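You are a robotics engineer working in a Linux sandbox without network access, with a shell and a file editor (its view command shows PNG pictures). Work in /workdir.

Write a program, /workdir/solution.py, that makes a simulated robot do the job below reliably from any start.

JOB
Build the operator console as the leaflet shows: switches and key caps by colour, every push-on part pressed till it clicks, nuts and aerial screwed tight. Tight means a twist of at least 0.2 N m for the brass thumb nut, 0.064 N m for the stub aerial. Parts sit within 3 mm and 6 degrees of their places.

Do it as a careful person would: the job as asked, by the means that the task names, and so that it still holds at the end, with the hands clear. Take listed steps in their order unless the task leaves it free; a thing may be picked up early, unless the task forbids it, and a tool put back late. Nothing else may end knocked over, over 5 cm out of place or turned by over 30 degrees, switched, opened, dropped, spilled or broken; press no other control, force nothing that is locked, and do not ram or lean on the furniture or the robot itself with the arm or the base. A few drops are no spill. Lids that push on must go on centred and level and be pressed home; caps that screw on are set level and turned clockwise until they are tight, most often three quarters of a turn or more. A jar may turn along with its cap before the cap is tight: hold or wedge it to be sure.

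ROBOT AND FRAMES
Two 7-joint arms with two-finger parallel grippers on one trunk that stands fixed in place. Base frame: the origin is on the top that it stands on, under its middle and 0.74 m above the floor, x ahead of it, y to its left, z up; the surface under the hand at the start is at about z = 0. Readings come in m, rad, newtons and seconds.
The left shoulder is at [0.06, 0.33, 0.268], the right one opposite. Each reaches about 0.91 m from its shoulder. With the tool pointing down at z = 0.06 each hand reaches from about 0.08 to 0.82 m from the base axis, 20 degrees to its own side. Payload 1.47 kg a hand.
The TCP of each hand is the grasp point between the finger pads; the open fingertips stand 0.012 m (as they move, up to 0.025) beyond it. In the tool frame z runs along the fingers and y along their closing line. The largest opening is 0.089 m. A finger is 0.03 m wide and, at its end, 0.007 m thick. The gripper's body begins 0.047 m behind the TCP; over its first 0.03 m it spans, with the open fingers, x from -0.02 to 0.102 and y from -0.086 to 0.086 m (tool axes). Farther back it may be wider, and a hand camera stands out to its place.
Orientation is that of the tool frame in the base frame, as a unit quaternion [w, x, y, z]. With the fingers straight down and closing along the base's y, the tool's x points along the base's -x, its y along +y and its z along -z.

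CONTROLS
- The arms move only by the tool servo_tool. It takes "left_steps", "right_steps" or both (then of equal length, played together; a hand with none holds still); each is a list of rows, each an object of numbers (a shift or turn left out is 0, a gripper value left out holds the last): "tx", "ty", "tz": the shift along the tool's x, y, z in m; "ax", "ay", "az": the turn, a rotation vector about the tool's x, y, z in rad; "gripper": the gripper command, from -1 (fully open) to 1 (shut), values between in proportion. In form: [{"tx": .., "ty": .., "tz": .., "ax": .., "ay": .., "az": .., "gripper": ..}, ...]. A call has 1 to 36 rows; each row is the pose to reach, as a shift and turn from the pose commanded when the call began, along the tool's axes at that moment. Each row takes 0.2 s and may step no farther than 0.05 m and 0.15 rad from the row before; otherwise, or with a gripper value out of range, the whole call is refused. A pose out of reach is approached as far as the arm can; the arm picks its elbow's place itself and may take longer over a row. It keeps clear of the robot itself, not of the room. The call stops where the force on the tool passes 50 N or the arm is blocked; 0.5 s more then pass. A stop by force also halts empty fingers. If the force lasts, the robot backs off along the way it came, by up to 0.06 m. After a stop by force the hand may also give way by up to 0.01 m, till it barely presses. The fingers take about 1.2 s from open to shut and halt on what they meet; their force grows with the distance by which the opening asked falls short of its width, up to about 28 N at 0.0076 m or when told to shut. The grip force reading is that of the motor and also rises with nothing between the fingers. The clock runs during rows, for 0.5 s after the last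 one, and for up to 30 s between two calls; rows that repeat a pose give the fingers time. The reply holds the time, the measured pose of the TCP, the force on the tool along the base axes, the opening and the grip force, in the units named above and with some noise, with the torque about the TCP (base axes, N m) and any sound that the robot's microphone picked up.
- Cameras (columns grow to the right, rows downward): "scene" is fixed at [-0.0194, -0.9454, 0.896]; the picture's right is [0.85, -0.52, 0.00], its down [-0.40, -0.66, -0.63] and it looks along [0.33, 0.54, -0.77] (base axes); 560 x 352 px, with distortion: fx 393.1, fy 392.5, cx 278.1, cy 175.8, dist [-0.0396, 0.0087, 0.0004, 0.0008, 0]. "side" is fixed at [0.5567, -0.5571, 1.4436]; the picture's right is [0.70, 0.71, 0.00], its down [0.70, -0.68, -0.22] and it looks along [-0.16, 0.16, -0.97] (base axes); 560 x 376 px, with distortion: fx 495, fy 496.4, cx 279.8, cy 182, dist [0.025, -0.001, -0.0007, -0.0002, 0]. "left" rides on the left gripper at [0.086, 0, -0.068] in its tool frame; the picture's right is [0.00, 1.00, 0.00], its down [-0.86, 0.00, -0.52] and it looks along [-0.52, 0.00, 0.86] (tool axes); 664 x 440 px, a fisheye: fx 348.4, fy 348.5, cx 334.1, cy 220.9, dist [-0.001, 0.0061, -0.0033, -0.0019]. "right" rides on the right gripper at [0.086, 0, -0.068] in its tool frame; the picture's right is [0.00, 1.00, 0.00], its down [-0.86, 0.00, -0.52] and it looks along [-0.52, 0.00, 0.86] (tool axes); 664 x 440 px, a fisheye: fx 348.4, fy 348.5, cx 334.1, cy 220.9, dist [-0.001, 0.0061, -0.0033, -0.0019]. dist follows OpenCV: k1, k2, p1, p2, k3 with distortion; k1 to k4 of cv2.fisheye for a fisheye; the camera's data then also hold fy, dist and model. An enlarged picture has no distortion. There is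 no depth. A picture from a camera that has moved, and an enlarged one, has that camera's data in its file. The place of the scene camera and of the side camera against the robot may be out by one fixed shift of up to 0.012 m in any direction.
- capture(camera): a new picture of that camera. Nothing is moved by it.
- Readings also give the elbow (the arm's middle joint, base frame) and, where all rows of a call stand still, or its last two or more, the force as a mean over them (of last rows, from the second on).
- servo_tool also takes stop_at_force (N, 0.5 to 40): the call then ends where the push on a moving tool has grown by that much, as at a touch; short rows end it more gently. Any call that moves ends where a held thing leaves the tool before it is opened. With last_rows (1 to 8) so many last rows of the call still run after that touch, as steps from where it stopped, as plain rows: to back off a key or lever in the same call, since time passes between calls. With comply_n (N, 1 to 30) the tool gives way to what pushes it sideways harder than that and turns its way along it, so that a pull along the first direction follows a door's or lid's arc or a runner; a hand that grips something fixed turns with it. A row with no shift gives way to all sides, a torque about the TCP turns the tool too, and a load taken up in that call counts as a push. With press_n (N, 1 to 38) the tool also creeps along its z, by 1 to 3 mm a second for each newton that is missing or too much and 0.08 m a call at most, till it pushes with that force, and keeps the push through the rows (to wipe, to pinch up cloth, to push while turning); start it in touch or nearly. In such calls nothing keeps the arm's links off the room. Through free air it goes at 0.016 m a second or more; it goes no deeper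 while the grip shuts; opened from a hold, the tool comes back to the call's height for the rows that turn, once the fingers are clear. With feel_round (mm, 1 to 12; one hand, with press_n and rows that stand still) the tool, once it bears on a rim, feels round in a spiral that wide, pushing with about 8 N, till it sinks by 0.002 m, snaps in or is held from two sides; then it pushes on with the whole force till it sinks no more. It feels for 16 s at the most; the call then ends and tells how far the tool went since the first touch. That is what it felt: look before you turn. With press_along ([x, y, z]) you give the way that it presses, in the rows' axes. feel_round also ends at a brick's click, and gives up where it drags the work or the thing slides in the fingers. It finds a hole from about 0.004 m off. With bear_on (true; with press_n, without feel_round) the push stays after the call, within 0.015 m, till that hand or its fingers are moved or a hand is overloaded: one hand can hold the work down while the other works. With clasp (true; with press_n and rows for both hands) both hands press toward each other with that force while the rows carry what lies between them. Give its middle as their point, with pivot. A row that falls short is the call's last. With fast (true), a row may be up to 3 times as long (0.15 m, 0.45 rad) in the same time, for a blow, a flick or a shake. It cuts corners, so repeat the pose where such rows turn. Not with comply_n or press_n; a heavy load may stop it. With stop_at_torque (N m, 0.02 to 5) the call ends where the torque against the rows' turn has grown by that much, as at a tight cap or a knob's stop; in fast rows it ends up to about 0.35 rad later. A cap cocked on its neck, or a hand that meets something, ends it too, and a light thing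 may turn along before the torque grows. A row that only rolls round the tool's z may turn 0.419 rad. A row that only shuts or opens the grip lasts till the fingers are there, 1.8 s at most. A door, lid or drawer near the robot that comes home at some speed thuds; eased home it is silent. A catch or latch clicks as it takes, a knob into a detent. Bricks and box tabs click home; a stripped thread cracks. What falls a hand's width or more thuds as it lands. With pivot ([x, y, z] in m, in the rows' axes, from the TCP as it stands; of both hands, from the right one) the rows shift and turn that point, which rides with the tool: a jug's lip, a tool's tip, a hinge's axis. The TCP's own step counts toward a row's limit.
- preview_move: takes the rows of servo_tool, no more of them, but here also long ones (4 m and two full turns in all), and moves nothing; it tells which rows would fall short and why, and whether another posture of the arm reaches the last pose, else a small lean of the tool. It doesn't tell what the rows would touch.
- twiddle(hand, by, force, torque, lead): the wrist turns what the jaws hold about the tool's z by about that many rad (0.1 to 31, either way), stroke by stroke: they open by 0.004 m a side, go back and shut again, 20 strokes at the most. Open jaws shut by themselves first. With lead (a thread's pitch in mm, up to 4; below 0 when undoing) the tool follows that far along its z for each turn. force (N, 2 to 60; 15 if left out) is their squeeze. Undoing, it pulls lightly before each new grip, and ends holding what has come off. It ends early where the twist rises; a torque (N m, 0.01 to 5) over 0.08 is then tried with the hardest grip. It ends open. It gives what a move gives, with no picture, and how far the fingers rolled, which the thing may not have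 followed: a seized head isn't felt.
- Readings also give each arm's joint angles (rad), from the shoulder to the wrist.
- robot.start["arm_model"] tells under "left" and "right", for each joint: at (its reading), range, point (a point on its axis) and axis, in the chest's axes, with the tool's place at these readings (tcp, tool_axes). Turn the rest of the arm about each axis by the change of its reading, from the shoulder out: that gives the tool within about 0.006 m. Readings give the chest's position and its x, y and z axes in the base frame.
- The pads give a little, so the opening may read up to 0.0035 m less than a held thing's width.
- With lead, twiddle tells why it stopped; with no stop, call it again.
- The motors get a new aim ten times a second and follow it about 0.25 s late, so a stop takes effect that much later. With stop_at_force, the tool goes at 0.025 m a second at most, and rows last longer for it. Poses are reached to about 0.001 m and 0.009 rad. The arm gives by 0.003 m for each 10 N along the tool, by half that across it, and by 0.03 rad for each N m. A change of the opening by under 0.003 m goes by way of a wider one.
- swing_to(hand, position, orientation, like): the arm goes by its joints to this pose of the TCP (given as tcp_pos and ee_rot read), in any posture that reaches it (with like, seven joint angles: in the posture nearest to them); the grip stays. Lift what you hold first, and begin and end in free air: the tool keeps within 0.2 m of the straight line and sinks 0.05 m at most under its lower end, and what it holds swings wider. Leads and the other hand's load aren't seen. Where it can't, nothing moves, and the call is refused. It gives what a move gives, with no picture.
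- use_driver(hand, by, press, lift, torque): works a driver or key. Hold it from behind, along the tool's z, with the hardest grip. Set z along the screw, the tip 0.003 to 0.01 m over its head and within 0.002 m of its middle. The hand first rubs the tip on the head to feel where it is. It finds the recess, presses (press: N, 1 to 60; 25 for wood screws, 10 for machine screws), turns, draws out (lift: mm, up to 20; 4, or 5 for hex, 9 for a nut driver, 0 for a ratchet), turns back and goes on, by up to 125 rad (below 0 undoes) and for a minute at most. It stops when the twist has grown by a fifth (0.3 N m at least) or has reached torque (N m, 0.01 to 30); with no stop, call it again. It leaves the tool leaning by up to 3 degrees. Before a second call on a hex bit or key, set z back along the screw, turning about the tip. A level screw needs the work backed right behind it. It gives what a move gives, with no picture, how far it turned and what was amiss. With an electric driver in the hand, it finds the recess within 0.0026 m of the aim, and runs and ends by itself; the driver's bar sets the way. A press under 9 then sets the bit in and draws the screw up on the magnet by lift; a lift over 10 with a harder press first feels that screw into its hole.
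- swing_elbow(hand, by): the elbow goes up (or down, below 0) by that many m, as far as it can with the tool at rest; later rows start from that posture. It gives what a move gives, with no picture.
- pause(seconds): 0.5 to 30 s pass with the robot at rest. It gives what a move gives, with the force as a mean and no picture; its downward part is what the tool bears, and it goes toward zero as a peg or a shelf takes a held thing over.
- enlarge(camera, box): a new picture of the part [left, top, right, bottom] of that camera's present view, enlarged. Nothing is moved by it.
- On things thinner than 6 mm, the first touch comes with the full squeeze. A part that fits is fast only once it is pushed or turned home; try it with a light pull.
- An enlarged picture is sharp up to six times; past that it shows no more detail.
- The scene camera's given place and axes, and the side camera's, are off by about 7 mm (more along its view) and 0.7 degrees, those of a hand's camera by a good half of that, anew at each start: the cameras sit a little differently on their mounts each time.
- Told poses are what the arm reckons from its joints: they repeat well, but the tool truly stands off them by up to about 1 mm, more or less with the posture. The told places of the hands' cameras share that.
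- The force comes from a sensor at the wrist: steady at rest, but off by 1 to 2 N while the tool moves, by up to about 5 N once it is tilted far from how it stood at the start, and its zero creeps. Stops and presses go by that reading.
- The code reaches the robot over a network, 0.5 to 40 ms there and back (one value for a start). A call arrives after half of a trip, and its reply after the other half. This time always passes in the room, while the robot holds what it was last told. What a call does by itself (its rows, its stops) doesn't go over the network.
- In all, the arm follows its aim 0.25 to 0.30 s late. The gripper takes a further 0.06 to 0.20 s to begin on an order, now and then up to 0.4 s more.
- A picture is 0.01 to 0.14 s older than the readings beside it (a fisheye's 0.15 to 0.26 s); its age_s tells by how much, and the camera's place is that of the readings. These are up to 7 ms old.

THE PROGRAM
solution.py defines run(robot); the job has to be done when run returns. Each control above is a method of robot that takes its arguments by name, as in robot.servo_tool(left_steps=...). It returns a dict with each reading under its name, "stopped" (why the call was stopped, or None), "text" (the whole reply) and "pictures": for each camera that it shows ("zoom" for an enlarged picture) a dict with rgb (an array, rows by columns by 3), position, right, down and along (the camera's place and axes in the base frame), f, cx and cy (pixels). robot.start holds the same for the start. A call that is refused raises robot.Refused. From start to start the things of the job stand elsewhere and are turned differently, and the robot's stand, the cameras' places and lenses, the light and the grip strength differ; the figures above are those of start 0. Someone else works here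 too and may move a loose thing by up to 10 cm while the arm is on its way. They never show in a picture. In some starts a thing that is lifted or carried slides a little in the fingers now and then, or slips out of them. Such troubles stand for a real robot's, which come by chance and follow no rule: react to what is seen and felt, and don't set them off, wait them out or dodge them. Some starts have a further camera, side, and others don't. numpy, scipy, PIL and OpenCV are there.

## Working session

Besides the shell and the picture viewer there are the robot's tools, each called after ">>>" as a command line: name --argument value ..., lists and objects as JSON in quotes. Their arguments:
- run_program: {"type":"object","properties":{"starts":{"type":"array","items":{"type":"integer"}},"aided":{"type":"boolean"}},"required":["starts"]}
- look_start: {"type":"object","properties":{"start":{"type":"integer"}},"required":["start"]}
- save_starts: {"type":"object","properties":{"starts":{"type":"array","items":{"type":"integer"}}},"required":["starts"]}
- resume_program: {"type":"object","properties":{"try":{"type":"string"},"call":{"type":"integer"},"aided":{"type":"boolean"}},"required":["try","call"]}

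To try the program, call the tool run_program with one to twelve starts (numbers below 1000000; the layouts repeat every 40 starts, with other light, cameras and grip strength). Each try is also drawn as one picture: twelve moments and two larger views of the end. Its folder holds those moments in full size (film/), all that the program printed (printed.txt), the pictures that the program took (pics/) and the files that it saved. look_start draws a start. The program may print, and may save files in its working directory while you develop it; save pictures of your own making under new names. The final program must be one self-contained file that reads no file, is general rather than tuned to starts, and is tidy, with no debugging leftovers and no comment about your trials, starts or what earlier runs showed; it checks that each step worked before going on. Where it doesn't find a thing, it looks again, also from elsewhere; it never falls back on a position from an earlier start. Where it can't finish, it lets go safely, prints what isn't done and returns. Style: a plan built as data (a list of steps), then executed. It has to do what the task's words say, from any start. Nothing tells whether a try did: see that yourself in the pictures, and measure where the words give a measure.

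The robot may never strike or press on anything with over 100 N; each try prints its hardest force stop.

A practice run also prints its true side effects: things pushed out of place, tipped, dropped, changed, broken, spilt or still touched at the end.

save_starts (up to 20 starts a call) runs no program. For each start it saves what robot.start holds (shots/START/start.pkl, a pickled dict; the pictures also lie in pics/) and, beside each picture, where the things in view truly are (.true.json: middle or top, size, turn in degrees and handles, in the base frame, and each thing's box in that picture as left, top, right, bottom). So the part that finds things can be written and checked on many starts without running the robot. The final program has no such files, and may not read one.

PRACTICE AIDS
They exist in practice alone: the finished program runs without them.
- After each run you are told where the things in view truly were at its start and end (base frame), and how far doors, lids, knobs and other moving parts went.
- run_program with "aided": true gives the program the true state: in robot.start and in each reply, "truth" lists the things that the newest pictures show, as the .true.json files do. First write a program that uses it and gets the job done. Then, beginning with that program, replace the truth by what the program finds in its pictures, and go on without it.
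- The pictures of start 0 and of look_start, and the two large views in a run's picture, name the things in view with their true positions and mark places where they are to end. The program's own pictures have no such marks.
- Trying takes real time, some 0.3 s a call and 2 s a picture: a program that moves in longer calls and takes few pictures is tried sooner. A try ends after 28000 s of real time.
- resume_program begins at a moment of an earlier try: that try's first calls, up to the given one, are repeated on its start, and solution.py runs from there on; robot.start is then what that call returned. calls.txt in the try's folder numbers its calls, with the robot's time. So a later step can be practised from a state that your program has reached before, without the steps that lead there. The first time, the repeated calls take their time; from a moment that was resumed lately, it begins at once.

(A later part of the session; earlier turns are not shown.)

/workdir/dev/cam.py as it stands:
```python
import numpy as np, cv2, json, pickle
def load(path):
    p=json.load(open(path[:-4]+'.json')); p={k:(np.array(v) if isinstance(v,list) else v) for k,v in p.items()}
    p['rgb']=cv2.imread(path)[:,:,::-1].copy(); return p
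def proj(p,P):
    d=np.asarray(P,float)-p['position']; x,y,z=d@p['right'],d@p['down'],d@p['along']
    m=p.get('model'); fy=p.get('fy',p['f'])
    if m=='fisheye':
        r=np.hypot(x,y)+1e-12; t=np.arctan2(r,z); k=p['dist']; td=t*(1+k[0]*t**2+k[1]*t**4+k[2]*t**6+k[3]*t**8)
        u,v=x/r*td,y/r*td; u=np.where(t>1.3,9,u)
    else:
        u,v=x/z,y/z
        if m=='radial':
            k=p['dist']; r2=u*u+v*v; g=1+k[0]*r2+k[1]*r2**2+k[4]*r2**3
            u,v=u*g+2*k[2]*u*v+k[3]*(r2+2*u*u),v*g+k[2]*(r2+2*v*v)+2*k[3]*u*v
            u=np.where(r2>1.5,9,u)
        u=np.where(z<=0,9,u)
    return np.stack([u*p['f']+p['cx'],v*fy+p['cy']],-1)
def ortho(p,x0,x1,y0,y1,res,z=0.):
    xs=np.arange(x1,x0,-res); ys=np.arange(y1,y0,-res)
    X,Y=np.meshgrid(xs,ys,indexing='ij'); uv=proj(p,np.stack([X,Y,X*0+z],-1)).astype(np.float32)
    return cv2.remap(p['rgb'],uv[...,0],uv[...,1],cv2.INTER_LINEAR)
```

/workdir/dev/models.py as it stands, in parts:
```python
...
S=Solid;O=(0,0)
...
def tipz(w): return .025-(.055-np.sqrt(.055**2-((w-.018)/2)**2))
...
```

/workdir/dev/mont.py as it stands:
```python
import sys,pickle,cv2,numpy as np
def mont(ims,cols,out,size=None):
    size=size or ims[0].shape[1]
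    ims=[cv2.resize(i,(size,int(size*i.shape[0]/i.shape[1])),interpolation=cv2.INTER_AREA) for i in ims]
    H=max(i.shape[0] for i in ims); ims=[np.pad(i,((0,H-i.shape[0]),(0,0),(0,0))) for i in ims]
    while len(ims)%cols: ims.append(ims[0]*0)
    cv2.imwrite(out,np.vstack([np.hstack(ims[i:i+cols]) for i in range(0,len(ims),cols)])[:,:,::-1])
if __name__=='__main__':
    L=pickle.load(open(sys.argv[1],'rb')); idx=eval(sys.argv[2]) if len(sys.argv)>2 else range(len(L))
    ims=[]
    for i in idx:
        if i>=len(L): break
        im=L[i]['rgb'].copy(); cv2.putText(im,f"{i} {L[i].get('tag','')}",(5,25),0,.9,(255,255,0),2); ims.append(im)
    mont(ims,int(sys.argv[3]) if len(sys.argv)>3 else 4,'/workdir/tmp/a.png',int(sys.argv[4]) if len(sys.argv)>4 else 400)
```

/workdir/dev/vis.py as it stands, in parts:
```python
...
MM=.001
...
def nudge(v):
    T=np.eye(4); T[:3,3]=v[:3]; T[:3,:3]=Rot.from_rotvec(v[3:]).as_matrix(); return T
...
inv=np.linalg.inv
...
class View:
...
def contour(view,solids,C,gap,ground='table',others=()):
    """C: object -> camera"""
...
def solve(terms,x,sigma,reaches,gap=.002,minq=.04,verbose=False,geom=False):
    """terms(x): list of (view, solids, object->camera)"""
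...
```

View /workdir/tmp/a.png

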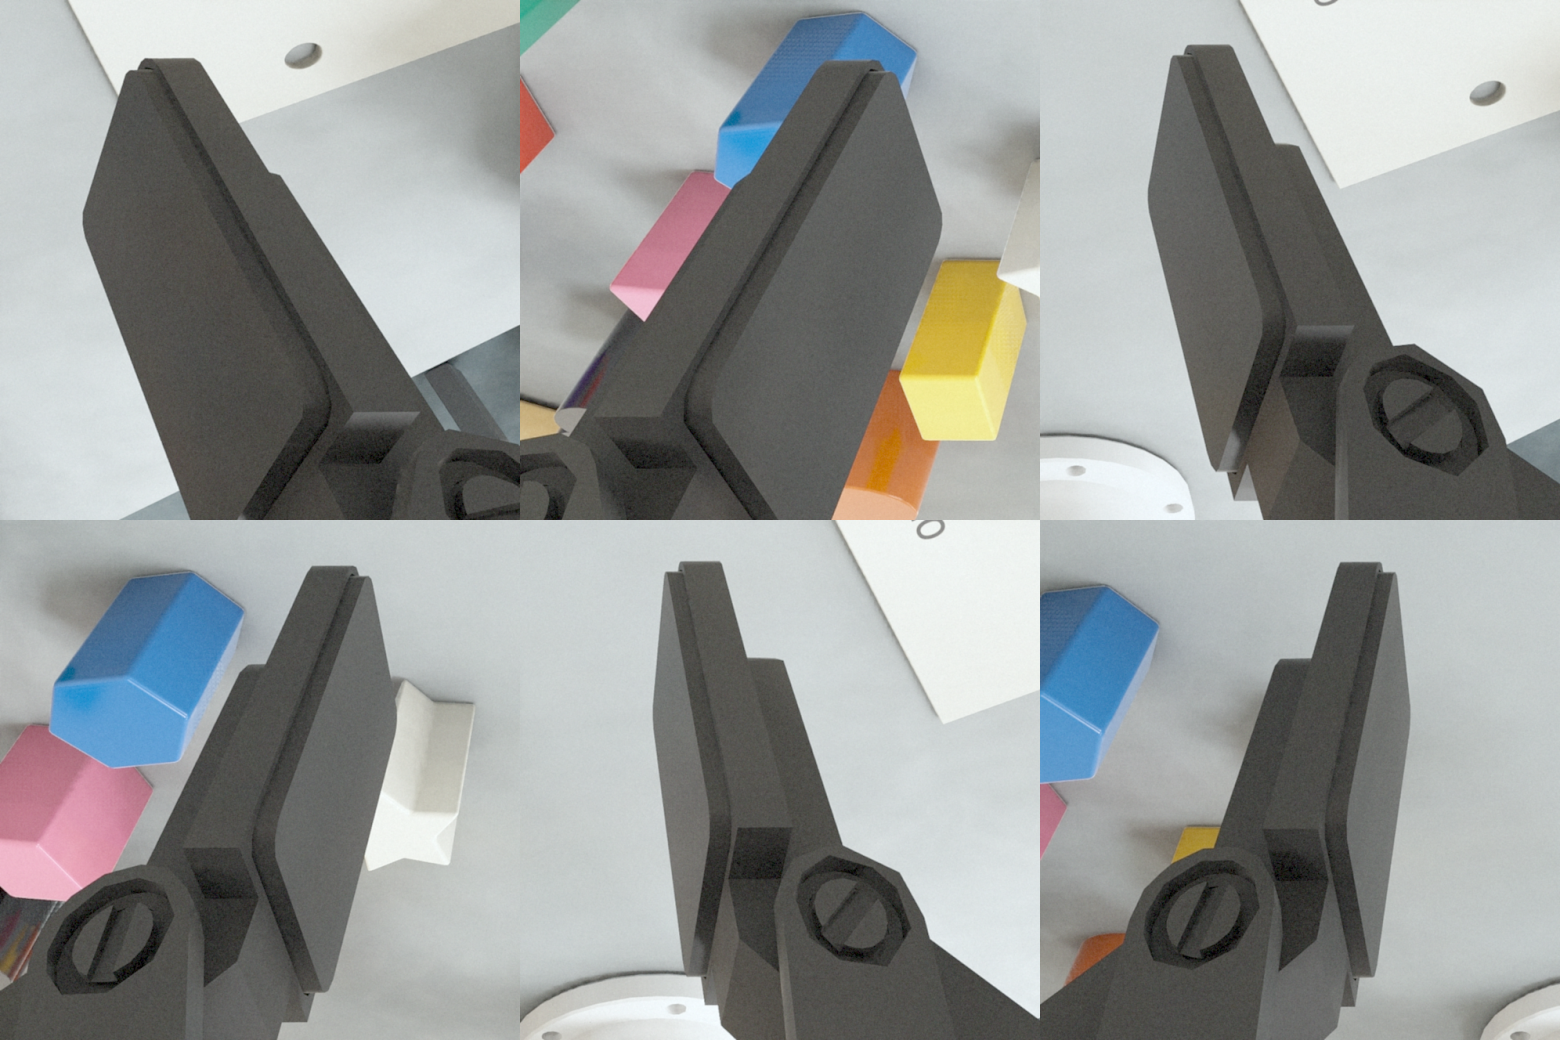

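```bash
cd /workdir; cat > dev/geo3.py <<'E'
import sys,pickle; sys.path.insert(0,'/workdir/dev')
from models import *
from mont import mont
L=pickle.load(open('/workdir/runs/009_start0/log.pkl','rb'))+[p for p in pickle.load(open('/workdir/runs/007_start0/log.pkl','rb')) if p['tag'].startswith('fing')][:6]
L6=pickle.load(open('/workdir/runs/006_start0/log.pkl','rb'))
def TT(p): T=np.eye(4); T[:3,:3]=p['R']; T[:3,3]=p['tcp']; return T
rel=[inv(TT(p))@View(p).told for p in L+L6]
print('cam in tool',np.mean([r[:3,3] for r in rel],0),np.std([r[:3,3] for r in rel],0)); Rm=Rot.from_matrix([r[:3,:3] for r in rel]).mean(); print(Rm.as_matrix().round(4))
NOM=np.eye(4); NOM[:3,:3]=Rm.as_matrix(); NOM[:3,3]=np.mean([r[:3,3] for r in rel],0)
G=dict(px=29,p0=1,pt=2,y0=0,bx=31,bt=6.5,kx=20,kt=11,k0=17)
def fm(g,w):
    t=tipz(w)*1000; h=w*500; o=[]
    for k in(1,-1):
        o+=[S('black',(0,k*(h+(g.pt+g.y0)/2)),(t-43,t-g.p0),(g.px,g.pt-g.y0)),S('black',(0,k*(h+(g.pt+g.bt)/2)),(t-43,t),(g.bx,g.bt-g.pt)),S('black',(0,k*(h+(g.bt+g.kt)/2)),(t-43,t-g.k0),(g.kx,g.kt-g.bt))]
    return o
V=[View(p) for p in L]; K=list(G)
def mk(geo,V):
    def terms(x):
        g=type('G',(),dict(zip(K,x[6:]*1000)) if geo else G); return [(v,fm(g,v.p['w']),inv(NOM@nudge(x[:6]))) for v in V]
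    return terms
x,i=solve(mk(0,V),[.0015,-.002,.0054,-.0058,.002,0.005],[.005]*3+[.01]*3,[.002,.001],gap=.001,verbose=True); print(x.round(4))
x,i=solve(mk(1,V),np.r_[x,np.array(list(G.values()))*MM],[.005]*3+[.01]*3+[.002]*len(K),[.002,.001,.001,.0005,.0003,.0003],gap=.001,geom=True,verbose=True)
print(x[:6].round(4),i['sd'][:6].round(5),{k:round(v*1000,2) for k,v in zip(K,x[6:].tolist())})
G=dict(zip(K,x[6:]*1000))
for idx in([0,1],[2,3],[4,5],[6],[7],[8]):
    y,i=solve(mk(0,[V[j] for j in idx]),np.zeros(6),[.005]*3+[.01]*3,[.006,.004,.002,.001,.0005,.0003],gap=.001); print(idx,y.round(4),i['sd'].round(5),round(i['match'],2))
ims=[]
for t in mk(1,V)(x)[:8]:
    im=(255*(t[0].p['rgb']/255.)**.55).astype(np.uint8)
    for u in contour(t[0],t[1],t[2],.001)[2]: cv2.circle(im,(int(round(u[0])),int(round(u[1]))),2,(255,0,255),-1)
    ims.append(im)
mont([ims[i] for i in(0,2,4,6)],4,'/workdir/tmp/a.png',420)
E
python3 dev/geo3.py
```

```text
cam in tool [ 0.08669228  0.00040919 -0.06840812] [0.0007703  0.00071192 0.00029953]
[[ 1.400e-03 -8.557e-01 -5.175e-01]
 [ 1.000e+00  1.300e-03  6.000e-04]
 [ 2.000e-04 -5.175e-01  8.557e-01]]
reach 0.002 n=2344 good=0.67 med=1.88 in1=0.25
reach 0.001 n=2342 good=0.52 med=0.98 in1=0.26
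[ 0.0013 -0.0028  0.0082 -0.0181 -0.0027  0.0024]
reach 0.002 n=2335 good=0.71 med=0.85 in1=0.37
reach 0.001 n=2345 good=0.58 med=0.36 in1=0.39
reach 0.001 n=2320 good=0.60 med=0.37 in1=0.39
reach 0.0005 n=2336 good=0.52 med=0.35 in1=0.44
reach 0.0003 n=2318 good=0.51 med=0.35 in1=0.44
reach 0.0003 n=2291 good=0.51 med=0.35 in1=0.44
[ 0.0008 -0.0015  0.0072 -0.0032  0.0011  0.0042] [8.00e-05 1.50e-04 9.00e-05 1.47e-03 6.30e-04 3.30e-04] {'px': 29.33, 'p0': 1.54, 'pt': 2.44, 'y0': -0.19, 'bx': 30.62, 'bt': 7.06, 'kx': 25.77, 'kt': 9.76, 'k0': 16.48}
[0, 1] [-0.0002  0.001   0.005   0.0176 -0.0008 -0.0112] [0.00023 0.0002  0.00015 0.00205 0.00163 0.00123] 0.48
[2, 3] [0.0003 0.0005 0.0078 0.0018 0.0046 0.0032] [0.00024 0.00025 0.00012 0.00288 0.0017  0.00178] 0.32
[4, 5] [ 0.0005  0.0027  0.0007 -0.0007  0.0027 -0.0013] [0.00084 0.00102 0.00032 0.00905 0.00739 0.00261] 0.15
[6] [ 0.0003 -0.0014  0.0073 -0.0021  0.0052  0.002 ] [0.00044 0.00029 0.00016 0.00337 0.00314 0.00188] 0.68
[7] [ 0.0004 -0.0005  0.0072  0.0058  0.005   0.0025] [0.0005  0.00059 0.00024 0.00599 0.00381 0.002  ] 0.54
[8] [ 0.0013  0.0007  0.0089  0.0021 -0.0036 -0.0035] [0.00056 0.00073 0.00036 0.00763 0.00422 0.00321] 0.39
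```

View /workdir/tmp/a.png

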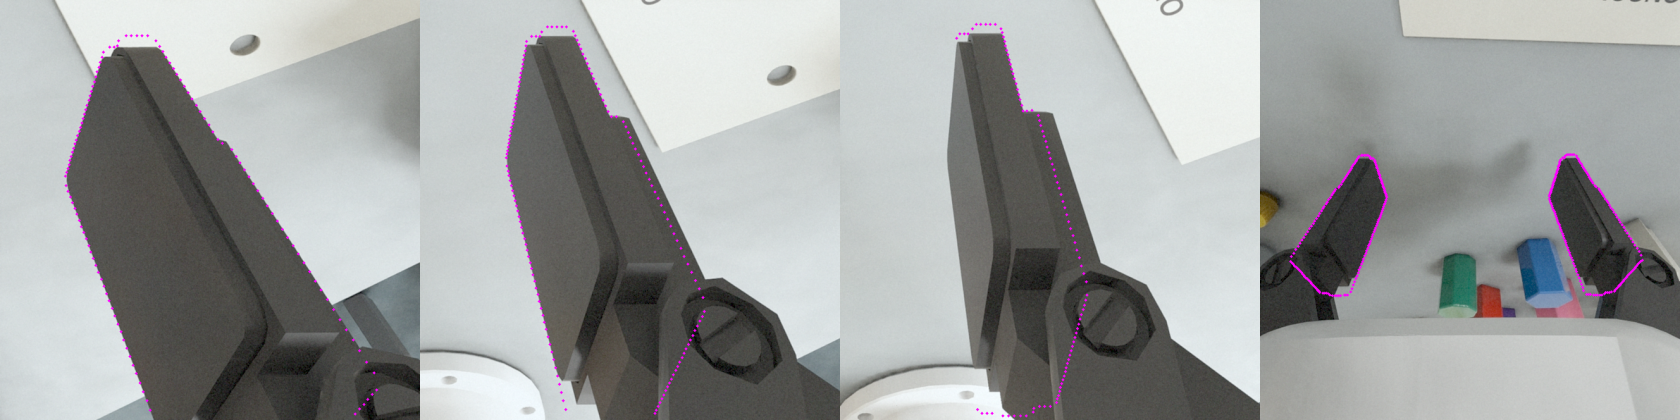

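```bash
cd /workdir; cat > dev/t1.py <<'E'
import sys,pickle; sys.path.insert(0,'/workdir/dev')
from models import *
L=pickle.load(open('/workdir/runs/006_start0/log.pkl','rb'))+pickle.load(open('/workdir/runs/009_start0/log.pkl','rb'))[::2]+pickle.load(open('/workdir/runs/008_start0/log.pkl','rb'))[:8]
def TT(p): T=np.eye(4); T[:3,:3]=p['R']; T[:3,3]=p['tcp']; return T
a=np.radians(31.15); R0=np.c_[[0,1,0],[-np.cos(a),0,-np.sin(a)],[-np.sin(a),0,np.cos(a)]]
for p in L:
    r=inv(TT(p))@View(p).told
    print(p['tag'][:9].ljust(9),round(np.arctan2(-p['R'][1,0],-p['R'][0,0]),2),p['tcp'].round(2),(r[:3,3]*1000).round(1),(1000*Rot.from_matrix(r[:3,:3]@R0.T).as_rotvec()).round(1),'world',(p['R']@(r[:3,3]-[.0867,0,-.0684])*1000).round(1))
for s in range(0,6):
    d=pickle.load(open(f'/workdir/shots/{s}/start.pkl','rb'))
    for h in('left','right'):
        p=d['pictures'][h]; q=d[h+'_ee_rot']; p['R']=Rot.from_quat(q[1:]+q[:1]).as_matrix(); p['tcp']=d[h+'_tcp_pos']; r=inv(TT(p))@View(p).told
        print(s,h,(r[:3,3]*1000).round(1),(1000*Rot.from_matrix(r[:3,:3]@R0.T).as_rotvec()).round(1),p['f'])
E
python3 dev/t1.py | tr -s ' '
```

```text
shell 0.5 [ 0.3 -0.35 0.17] [ 87.5 0.4 -68.5] [-0.6 0.7 -2.1] world [-0.9 -0. 0.1]
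shelltop 0.5 [ 0.38 -0.31 0.2 ] [ 87.9 0.2 -67.8] [ 0.8 -0.5 -2.1] world [-1.2 -0.4 0.1]
shell 1.57 [ 0.35 -0.38 0.17] [ 86.8 1.3 -68.2] [ 0.5 -2.5 -0.5] world [-1.3 -0.1 -0.2]
shelltop 1.57 [ 0.35 -0.29 0.2 ] [ 87.2 0.9 -68.1] [-0.1 -1.8 -1.3] world [-0.9 -0.6 0. ]
shell -3.14 [ 0.41 -0.33 0.17] [ 85.7 0.2 -68.7] [ 0.9 -0.4 -2.2] world [-1. -0.2 0.3]
shelltop 3.14 [ 0.31 -0.33 0.2 ] [ 85.7 0.1 -69. ] [ 0.7 0.6 -1.9] world [-1.2 -0.1 0. ]
shell -1.57 [ 0.35 -0.27 0.17] [ 86.3 -0.9 -68.2] [-0.2 0.5 0.1] world [-0.9 -0.4 -0.2]
shelltop -1.57 [ 0.35 -0.36 0.2 ] [ 86.7 -1. -68.6] [-0.9 0.7 -1.2] world [-1. -0.1 0.1]
shell -0.5 [ 0.3 -0.3 0.17] [ 87.7 -0.4 -68.5] [-1. 0. -1.] world [-1.1 0.2 0.1]
shelltop -0.51 [ 0.38 -0.34 0.2 ] [ 87.9 -0.7 -68. ] [-0.3 -0.1 -2. ] world [-1.4 -0.1 0.2]
board 0.0 [ 0.24 -0.59 0.13] [ 87.9 0.2 -68.3] [-0.5 0.2 -0.5] world [-1.2 0.2 -0.1]
board 1.57 [ 0.27 -0.63 0.13] [ 86.8 1.2 -68.6] [ 0.4 0.4 -1.8] world [-1.2 -0.1 0.2]
board -3.14 [ 0.31 -0.59 0.13] [ 85.3 0.3 -68.6] [ 0.3 0.1 -1. ] world [-1.4 -0.3 0.2]
board -1.57 [ 0.28 -0.56 0.13] [ 86.3 -1. -68.4] [ 0.3 1.6 -1.2] world [-1. -0.4 -0. ]
boardtop 0.0 [ 0.31 -0.59 0.15] [ 87.8 -0.5 -67.5] [ 0.6 -0.2 -2.7] world [-1.4 -0.5 -0.2]
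plate -0.4 [ 0.18 -0. 0.17] [ 87.4 -0.8 -68.6] [-1.5 1.3 -1.1] world [-1. -0.4 0.2]
plate 2.0 [ 0.22 -0.04 0.17] [ 86.2 0.9 -68.3] [ 0.9 -0.8 -1.7] world [-1. 0. -0.1]
plate 3.14 [ 0.24 -0.01 0.17] [ 85.6 0. -68.4] [ 1.5 0.3 -2.9] world [-1.1 -0. 0. ]
platetop 2.74 [0.18 0. 0.22] [ 85.9 1. -69.2] [2.4 0.3 0. ] world [-1.4 -0.4 0.2]
finger -1 2.19 [0.3 0.08 0.12] [ 86. 0.8 -68.5] [ 0.7 -0.4 -1.3] world [-1.1 0.1 0.1]
finger -0 2.19 [0.3 0.08 0.12] [ 86.1 0.9 -68.5] [ 0.7 -0.3 -1.4] world [-1.1 0. 0.1]
finger 0. 2.19 [0.3 0.08 0.12] [ 86. 0.8 -68.4] [ 0.7 -0.4 -1.3] world [-1.1 0.1 0. ]
motor 0.6 [ 0.51 -0.35 0.09] [ 87.6 0.6 -68.4] [-0.3 -0.1 -1.2] world [-1.1 0. 0. ]
motor hel 0.59 [ 0.48 -0.37 0.06] [ 87.6 0.7 -68.8] [-0.3 1.2 -1.8] world [-1.1 0.1 0.4]
motor hov 0.59 [ 0.38 -0.38 0.07] [ 87.6 0.8 -68.7] [-0.6 -0.5 -0.4] world [-1.1 0.1 0.3]
motor sea 0.59 [ 0.38 -0.38 0.04] [ 87.4 0.3 -68.8] [-0.6 1.6 -2.2] world [-0.8 -0.1 0.4]
motor 1.5 [ 0.42 -0.1 0.09] [ 86.7 0.7 -68.4] [-0.5 0.2 -2.2] world [-0.7 0.1 0. ]
motor hel 1.5 [ 0.42 -0.13 0.06] [ 87.1 1.2 -68.5] [-0.3 -1.4 -1.3] world [-1.2 -0.3 0.1]
motor hov 3.06 [ 0.38 -0.25 0.07] [ 85.5 0.4 -68.5] [ 0.7 0.4 -1.1] world [-1.2 -0.3 0.1]
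motor sea 3.07 [ 0.38 -0.25 0.04] [ 85.4 -0. -68.4] [-0.1 0.9 0.5] world [-1.3 0.1 0. ]
0 left [ 87.2 -0.2 -68.5] [-1.2 0.5 -0.4] 348.4
0 right [ 87.7 -0.2 -68.6] [-0.2 1.5 -2. ] 348.4
1 left [ 88.8 0.4 -67.3] [-0.4 1.5 2.2] 348.4
1 right [ 86.4 0.9 -68.5] [-0.7 0.6 1.6] 348.4
2 left [ 86.7 -0.5 -68.4] [-1.3 1.4 -1.6] 348.4
2 right [ 87. -0.6 -68.1] [-0.7 0.2 0.6] 348.4
3 left [ 86.9 0.3 -68.2] [ 0.1 -1.1 -1.5] 348.4
3 right [ 87. 0.8 -68.2] [-0. -0.3 -1.1] 348.4
4 left [ 86.2 -0.1 -68.2] [ 1. -0.7 -0.7] 348.4
4 right [ 86.3 -0.7 -68.1] [ 1.6 -1.1 0.7] 348.4
5 left [ 86.1 0. -68.3] [1. 1.3 0.2] 348.4
5 right [ 85.7 -0.5 -68.1] [1.4 0.5 1.3] 348.4
```

```bash
cd /workdir; ls; ls dev runs; wc -l dev/*.py solution.py; cat dev/mot.py
```

```text
dev
pics
runs
shots
solution.py
start0
tmp
dev:
__pycache__
cam.py
exp.py
geo1.py
geo2.py
geo3.py
grid.py
list.py
models.py
mont.py
mot.py
show.py
t1.py
truth.py
vis.py

runs:
003_start0
004_start0
005_start0
006_start0
007_start0
008_start0
009_start0
   22 dev/cam.py
   51 dev/exp.py
   38 dev/geo1.py
   40 dev/geo2.py
   32 dev/geo3.py
   14 dev/grid.py
   11 dev/list.py
   25 dev/models.py
   14 dev/mont.py
   82 dev/mot.py
   12 dev/show.py
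   13 dev/t1.py
    7 dev/truth.py
  122 dev/vis.py
   29 solution.py
  512 total
import numpy as np, cv2, time, pickle
from scipy.spatial.transform import Rotation as Rot
from cam import proj
def wrap(a): return (a+np.pi)%(2*np.pi)-np.pi
def rz(a): c,s=np.cos(a),np.sin(a); return np.array([[c,-s,0],[s,c,0],[0,0,1.]])
def ry(a): c,s=np.cos(a),np.sin(a); return np.array([[c,0,s],[0,1,0],[-s,0,c]])
DOWN=np.diag([-1.,1,-1])
def att(h,pitch=0.): return rz(h)@ry(pitch)@DOWN
def quat(R): x,y,z,w=Rot.from_matrix(R).as_quat(); return [w,x,y,z]
def mat(q): return Rot.from_quat([q[1],q[2],q[3],q[0]]).as_matrix()
class Kin:
    def __init__(s,m,chest):
        s.at=np.array(m['at']); s.rng=np.array(m['range']); s.pt=np.array(m['point'])+chest; s.ax=np.array(m['axis']); s.ax/=np.linalg.norm(s.ax,axis=1)[:,None]
        s.tcp=np.array(m['tcp'])+chest; s.R=np.array(m['tool_axes']).T
    def fk(s,q):
        R=np.eye(3);t=np.zeros(3);P=[];A=[]
        rs=Rot.from_rotvec(s.ax*(q-s.at)[:,None]).as_matrix()
        for i in range(7):
            P.append(R@s.pt[i]+t);A.append(R@s.ax[i])
            t=t+R@(s.pt[i]-rs[i]@s.pt[i]); R=R@rs[i]
        return R@s.tcp+t,R@s.R,np.array(P),np.array(A)
    def ik(s,p,R,q):
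        q=np.array(q,float)
        for it in range(60):
            p0,R0,P,A=s.fk(q); e=np.r_[p-p0,0.3*Rot.from_matrix(R@R0.T).as_rotvec()]
            if np.linalg.norm(e)<2e-4: return q
            J=np.vstack([np.cross(A,p0-P).T,0.3*A.T]); J=J*np.array([1,1,.3,1,1,1,1])
            d=J.T@np.linalg.solve(J@J.T+1e-4*np.eye(6),e)*np.array([1,1,.3,1,1,1,1]); d*=min(1,.4/np.abs(d).max())
            q=np.clip(q+d,s.rng[:,0]+.05,s.rng[:,1]-.05)
        return None
class Arm:
    def __init__(s,robot,name):
        s.r=robot;s.n=name;s.last=robot.start; s.sg=1 if name=='left' else -1
        s.kin=Kin(robot.start['arm_model'][name],np.array([0,0,.268])) if 'arm_model' in robot.start else Kin(pickle.load(open('/workdir/shots/0/start.pkl','rb'))['arm_model'][name],np.array([0,0,.268]))
        s.sh=np.array([.06,.33*s.sg])
    def g(s,k): return np.array(s.last[s.n+'_'+k])
    p=property(lambda s:s.g('tcp_pos')); R=property(lambda s:mat(s.g('ee_rot'))); q=property(lambda s:s.g('joint angles'))
    F=property(lambda s:s.g('ft_force')); w=property(lambda s:float(s.g('gripper_width')))
    def say(s,tag=''):
        t=s.last['text']; extra=[l for l in t.split('\n') if not l.startswith(('left_','right_','chest','time_s','left joints','right joints'))]
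        print(f"[{s.last['time_s']:.1f}] {tag} p={s.p} rv={np.degrees(Rot.from_matrix(s.R@DOWN).as_rotvec()).round(1)} F={s.F} T={s.g('ft_torque')} w={s.w} gf={s.g('grasp_force')} {extra}")
    def servo(s,rows,**k):
        s.last=s.r.servo_tool(**{s.n+'_steps':rows},**k); return s.last
    def move(s,p=None,R=None,step=.04,turn=.13,grip=None,hold=0,**k):
        p0,R0=s.p,s.R; p=p0 if p is None else np.array(p,float); R=R0 if R is None else R
        d=R0.T@(p-p0); a=Rot.from_matrix(R0.T@R).as_rotvec()
        n=int(max(1,np.ceil(np.linalg.norm(d)/step),np.ceil(np.linalg.norm(a)/turn)))
        n=min(n,36-hold)
        rows=[dict(zip(('tx','ty','tz','ax','ay','az'),map(float,np.r_[d,a]*i/n))) for i in list(range(1,n+1))+[n]*hold]
        if grip is not None:
            for r in rows: r['gripper']=grip
        return s.servo(rows,**k)
    def exact(s,p,R,**k):
        s.move(p,R,**k)
        for i in range(3):
            if np.linalg.norm(s.p-p)<.00025 and Rot.from_matrix(s.R.T@R).magnitude()<.004: break
            s.move(p,R)
    def like(s,p,R):
        az=np.arctan2(p[1]-s.sh[1],p[0]-s.sh[0]); h=np.arctan2(-R[1,0],-R[0,0])
        best=None
        for q3 in (0,.3,-.3,.7,-.7):
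            q7=s.sg*wrap(h-az-np.pi)
            q=s.kin.ik(np.array(p),R,[-s.sg*az-q3,0,q3,1.9,0,1.3,np.clip(q7,-2.9,2.9)])
            if q is not None: return q
    def swing(s,p,R):
        q=s.like(p,R)
        s.last=s.r.swing_to(hand=s.n,position=[float(x) for x in p],orientation=[float(x) for x in quat(R)],**({} if q is None else dict(like=[float(x) for x in q])))
        return q
    def grip(s,g): return s.servo([{'gripper':float(g)}])
    def opening(s,w): return s.grip(np.clip(1-2*w/.0887,-1,1))
    def told(s):
        R=s.R; a=np.radians(31.15)
        return dict(position=s.p+R@[.087,0,-.0685],right=R[:,1],down=R@[-np.cos(a),0,-np.sin(a)],along=R@[-np.sin(a),0,np.cos(a)],**s.lens)
    def zoom(s,pts,tag='',pad=4):
        if not hasattr(s,'lens'):
            p=s.r.start['pictures'].get(s.n) or s.r.capture(camera=s.n)['pictures'][s.n]
            s.lens={k:p[k] for k in('f','fy','cx','cy','dist','model')}
        uv=proj(s.told(),np.array(pts)); b=np.r_[uv.min(0)-pad,uv.max(0)+pad]; b=np.clip(b,0,[664,440,664,440])
        r=s.r.enlarge(camera=s.n,box=[int(x) for x in b]); p=r['pictures']['zoom']; p.update(tcp=s.p,R=s.R,tag=tag,hand=s.n,w=s.w,q=s.q); LOG.append(p); return p
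LOG=[]
def around(c,r,h=0.): return [np.array(c)+[a*r,b*r,z] for a,b in((1,0),(-1,0),(0,1),(0,-1)) for z in(0,h)]
def save(): pickle.dump(LOG,open('log.pkl','wb'))
```

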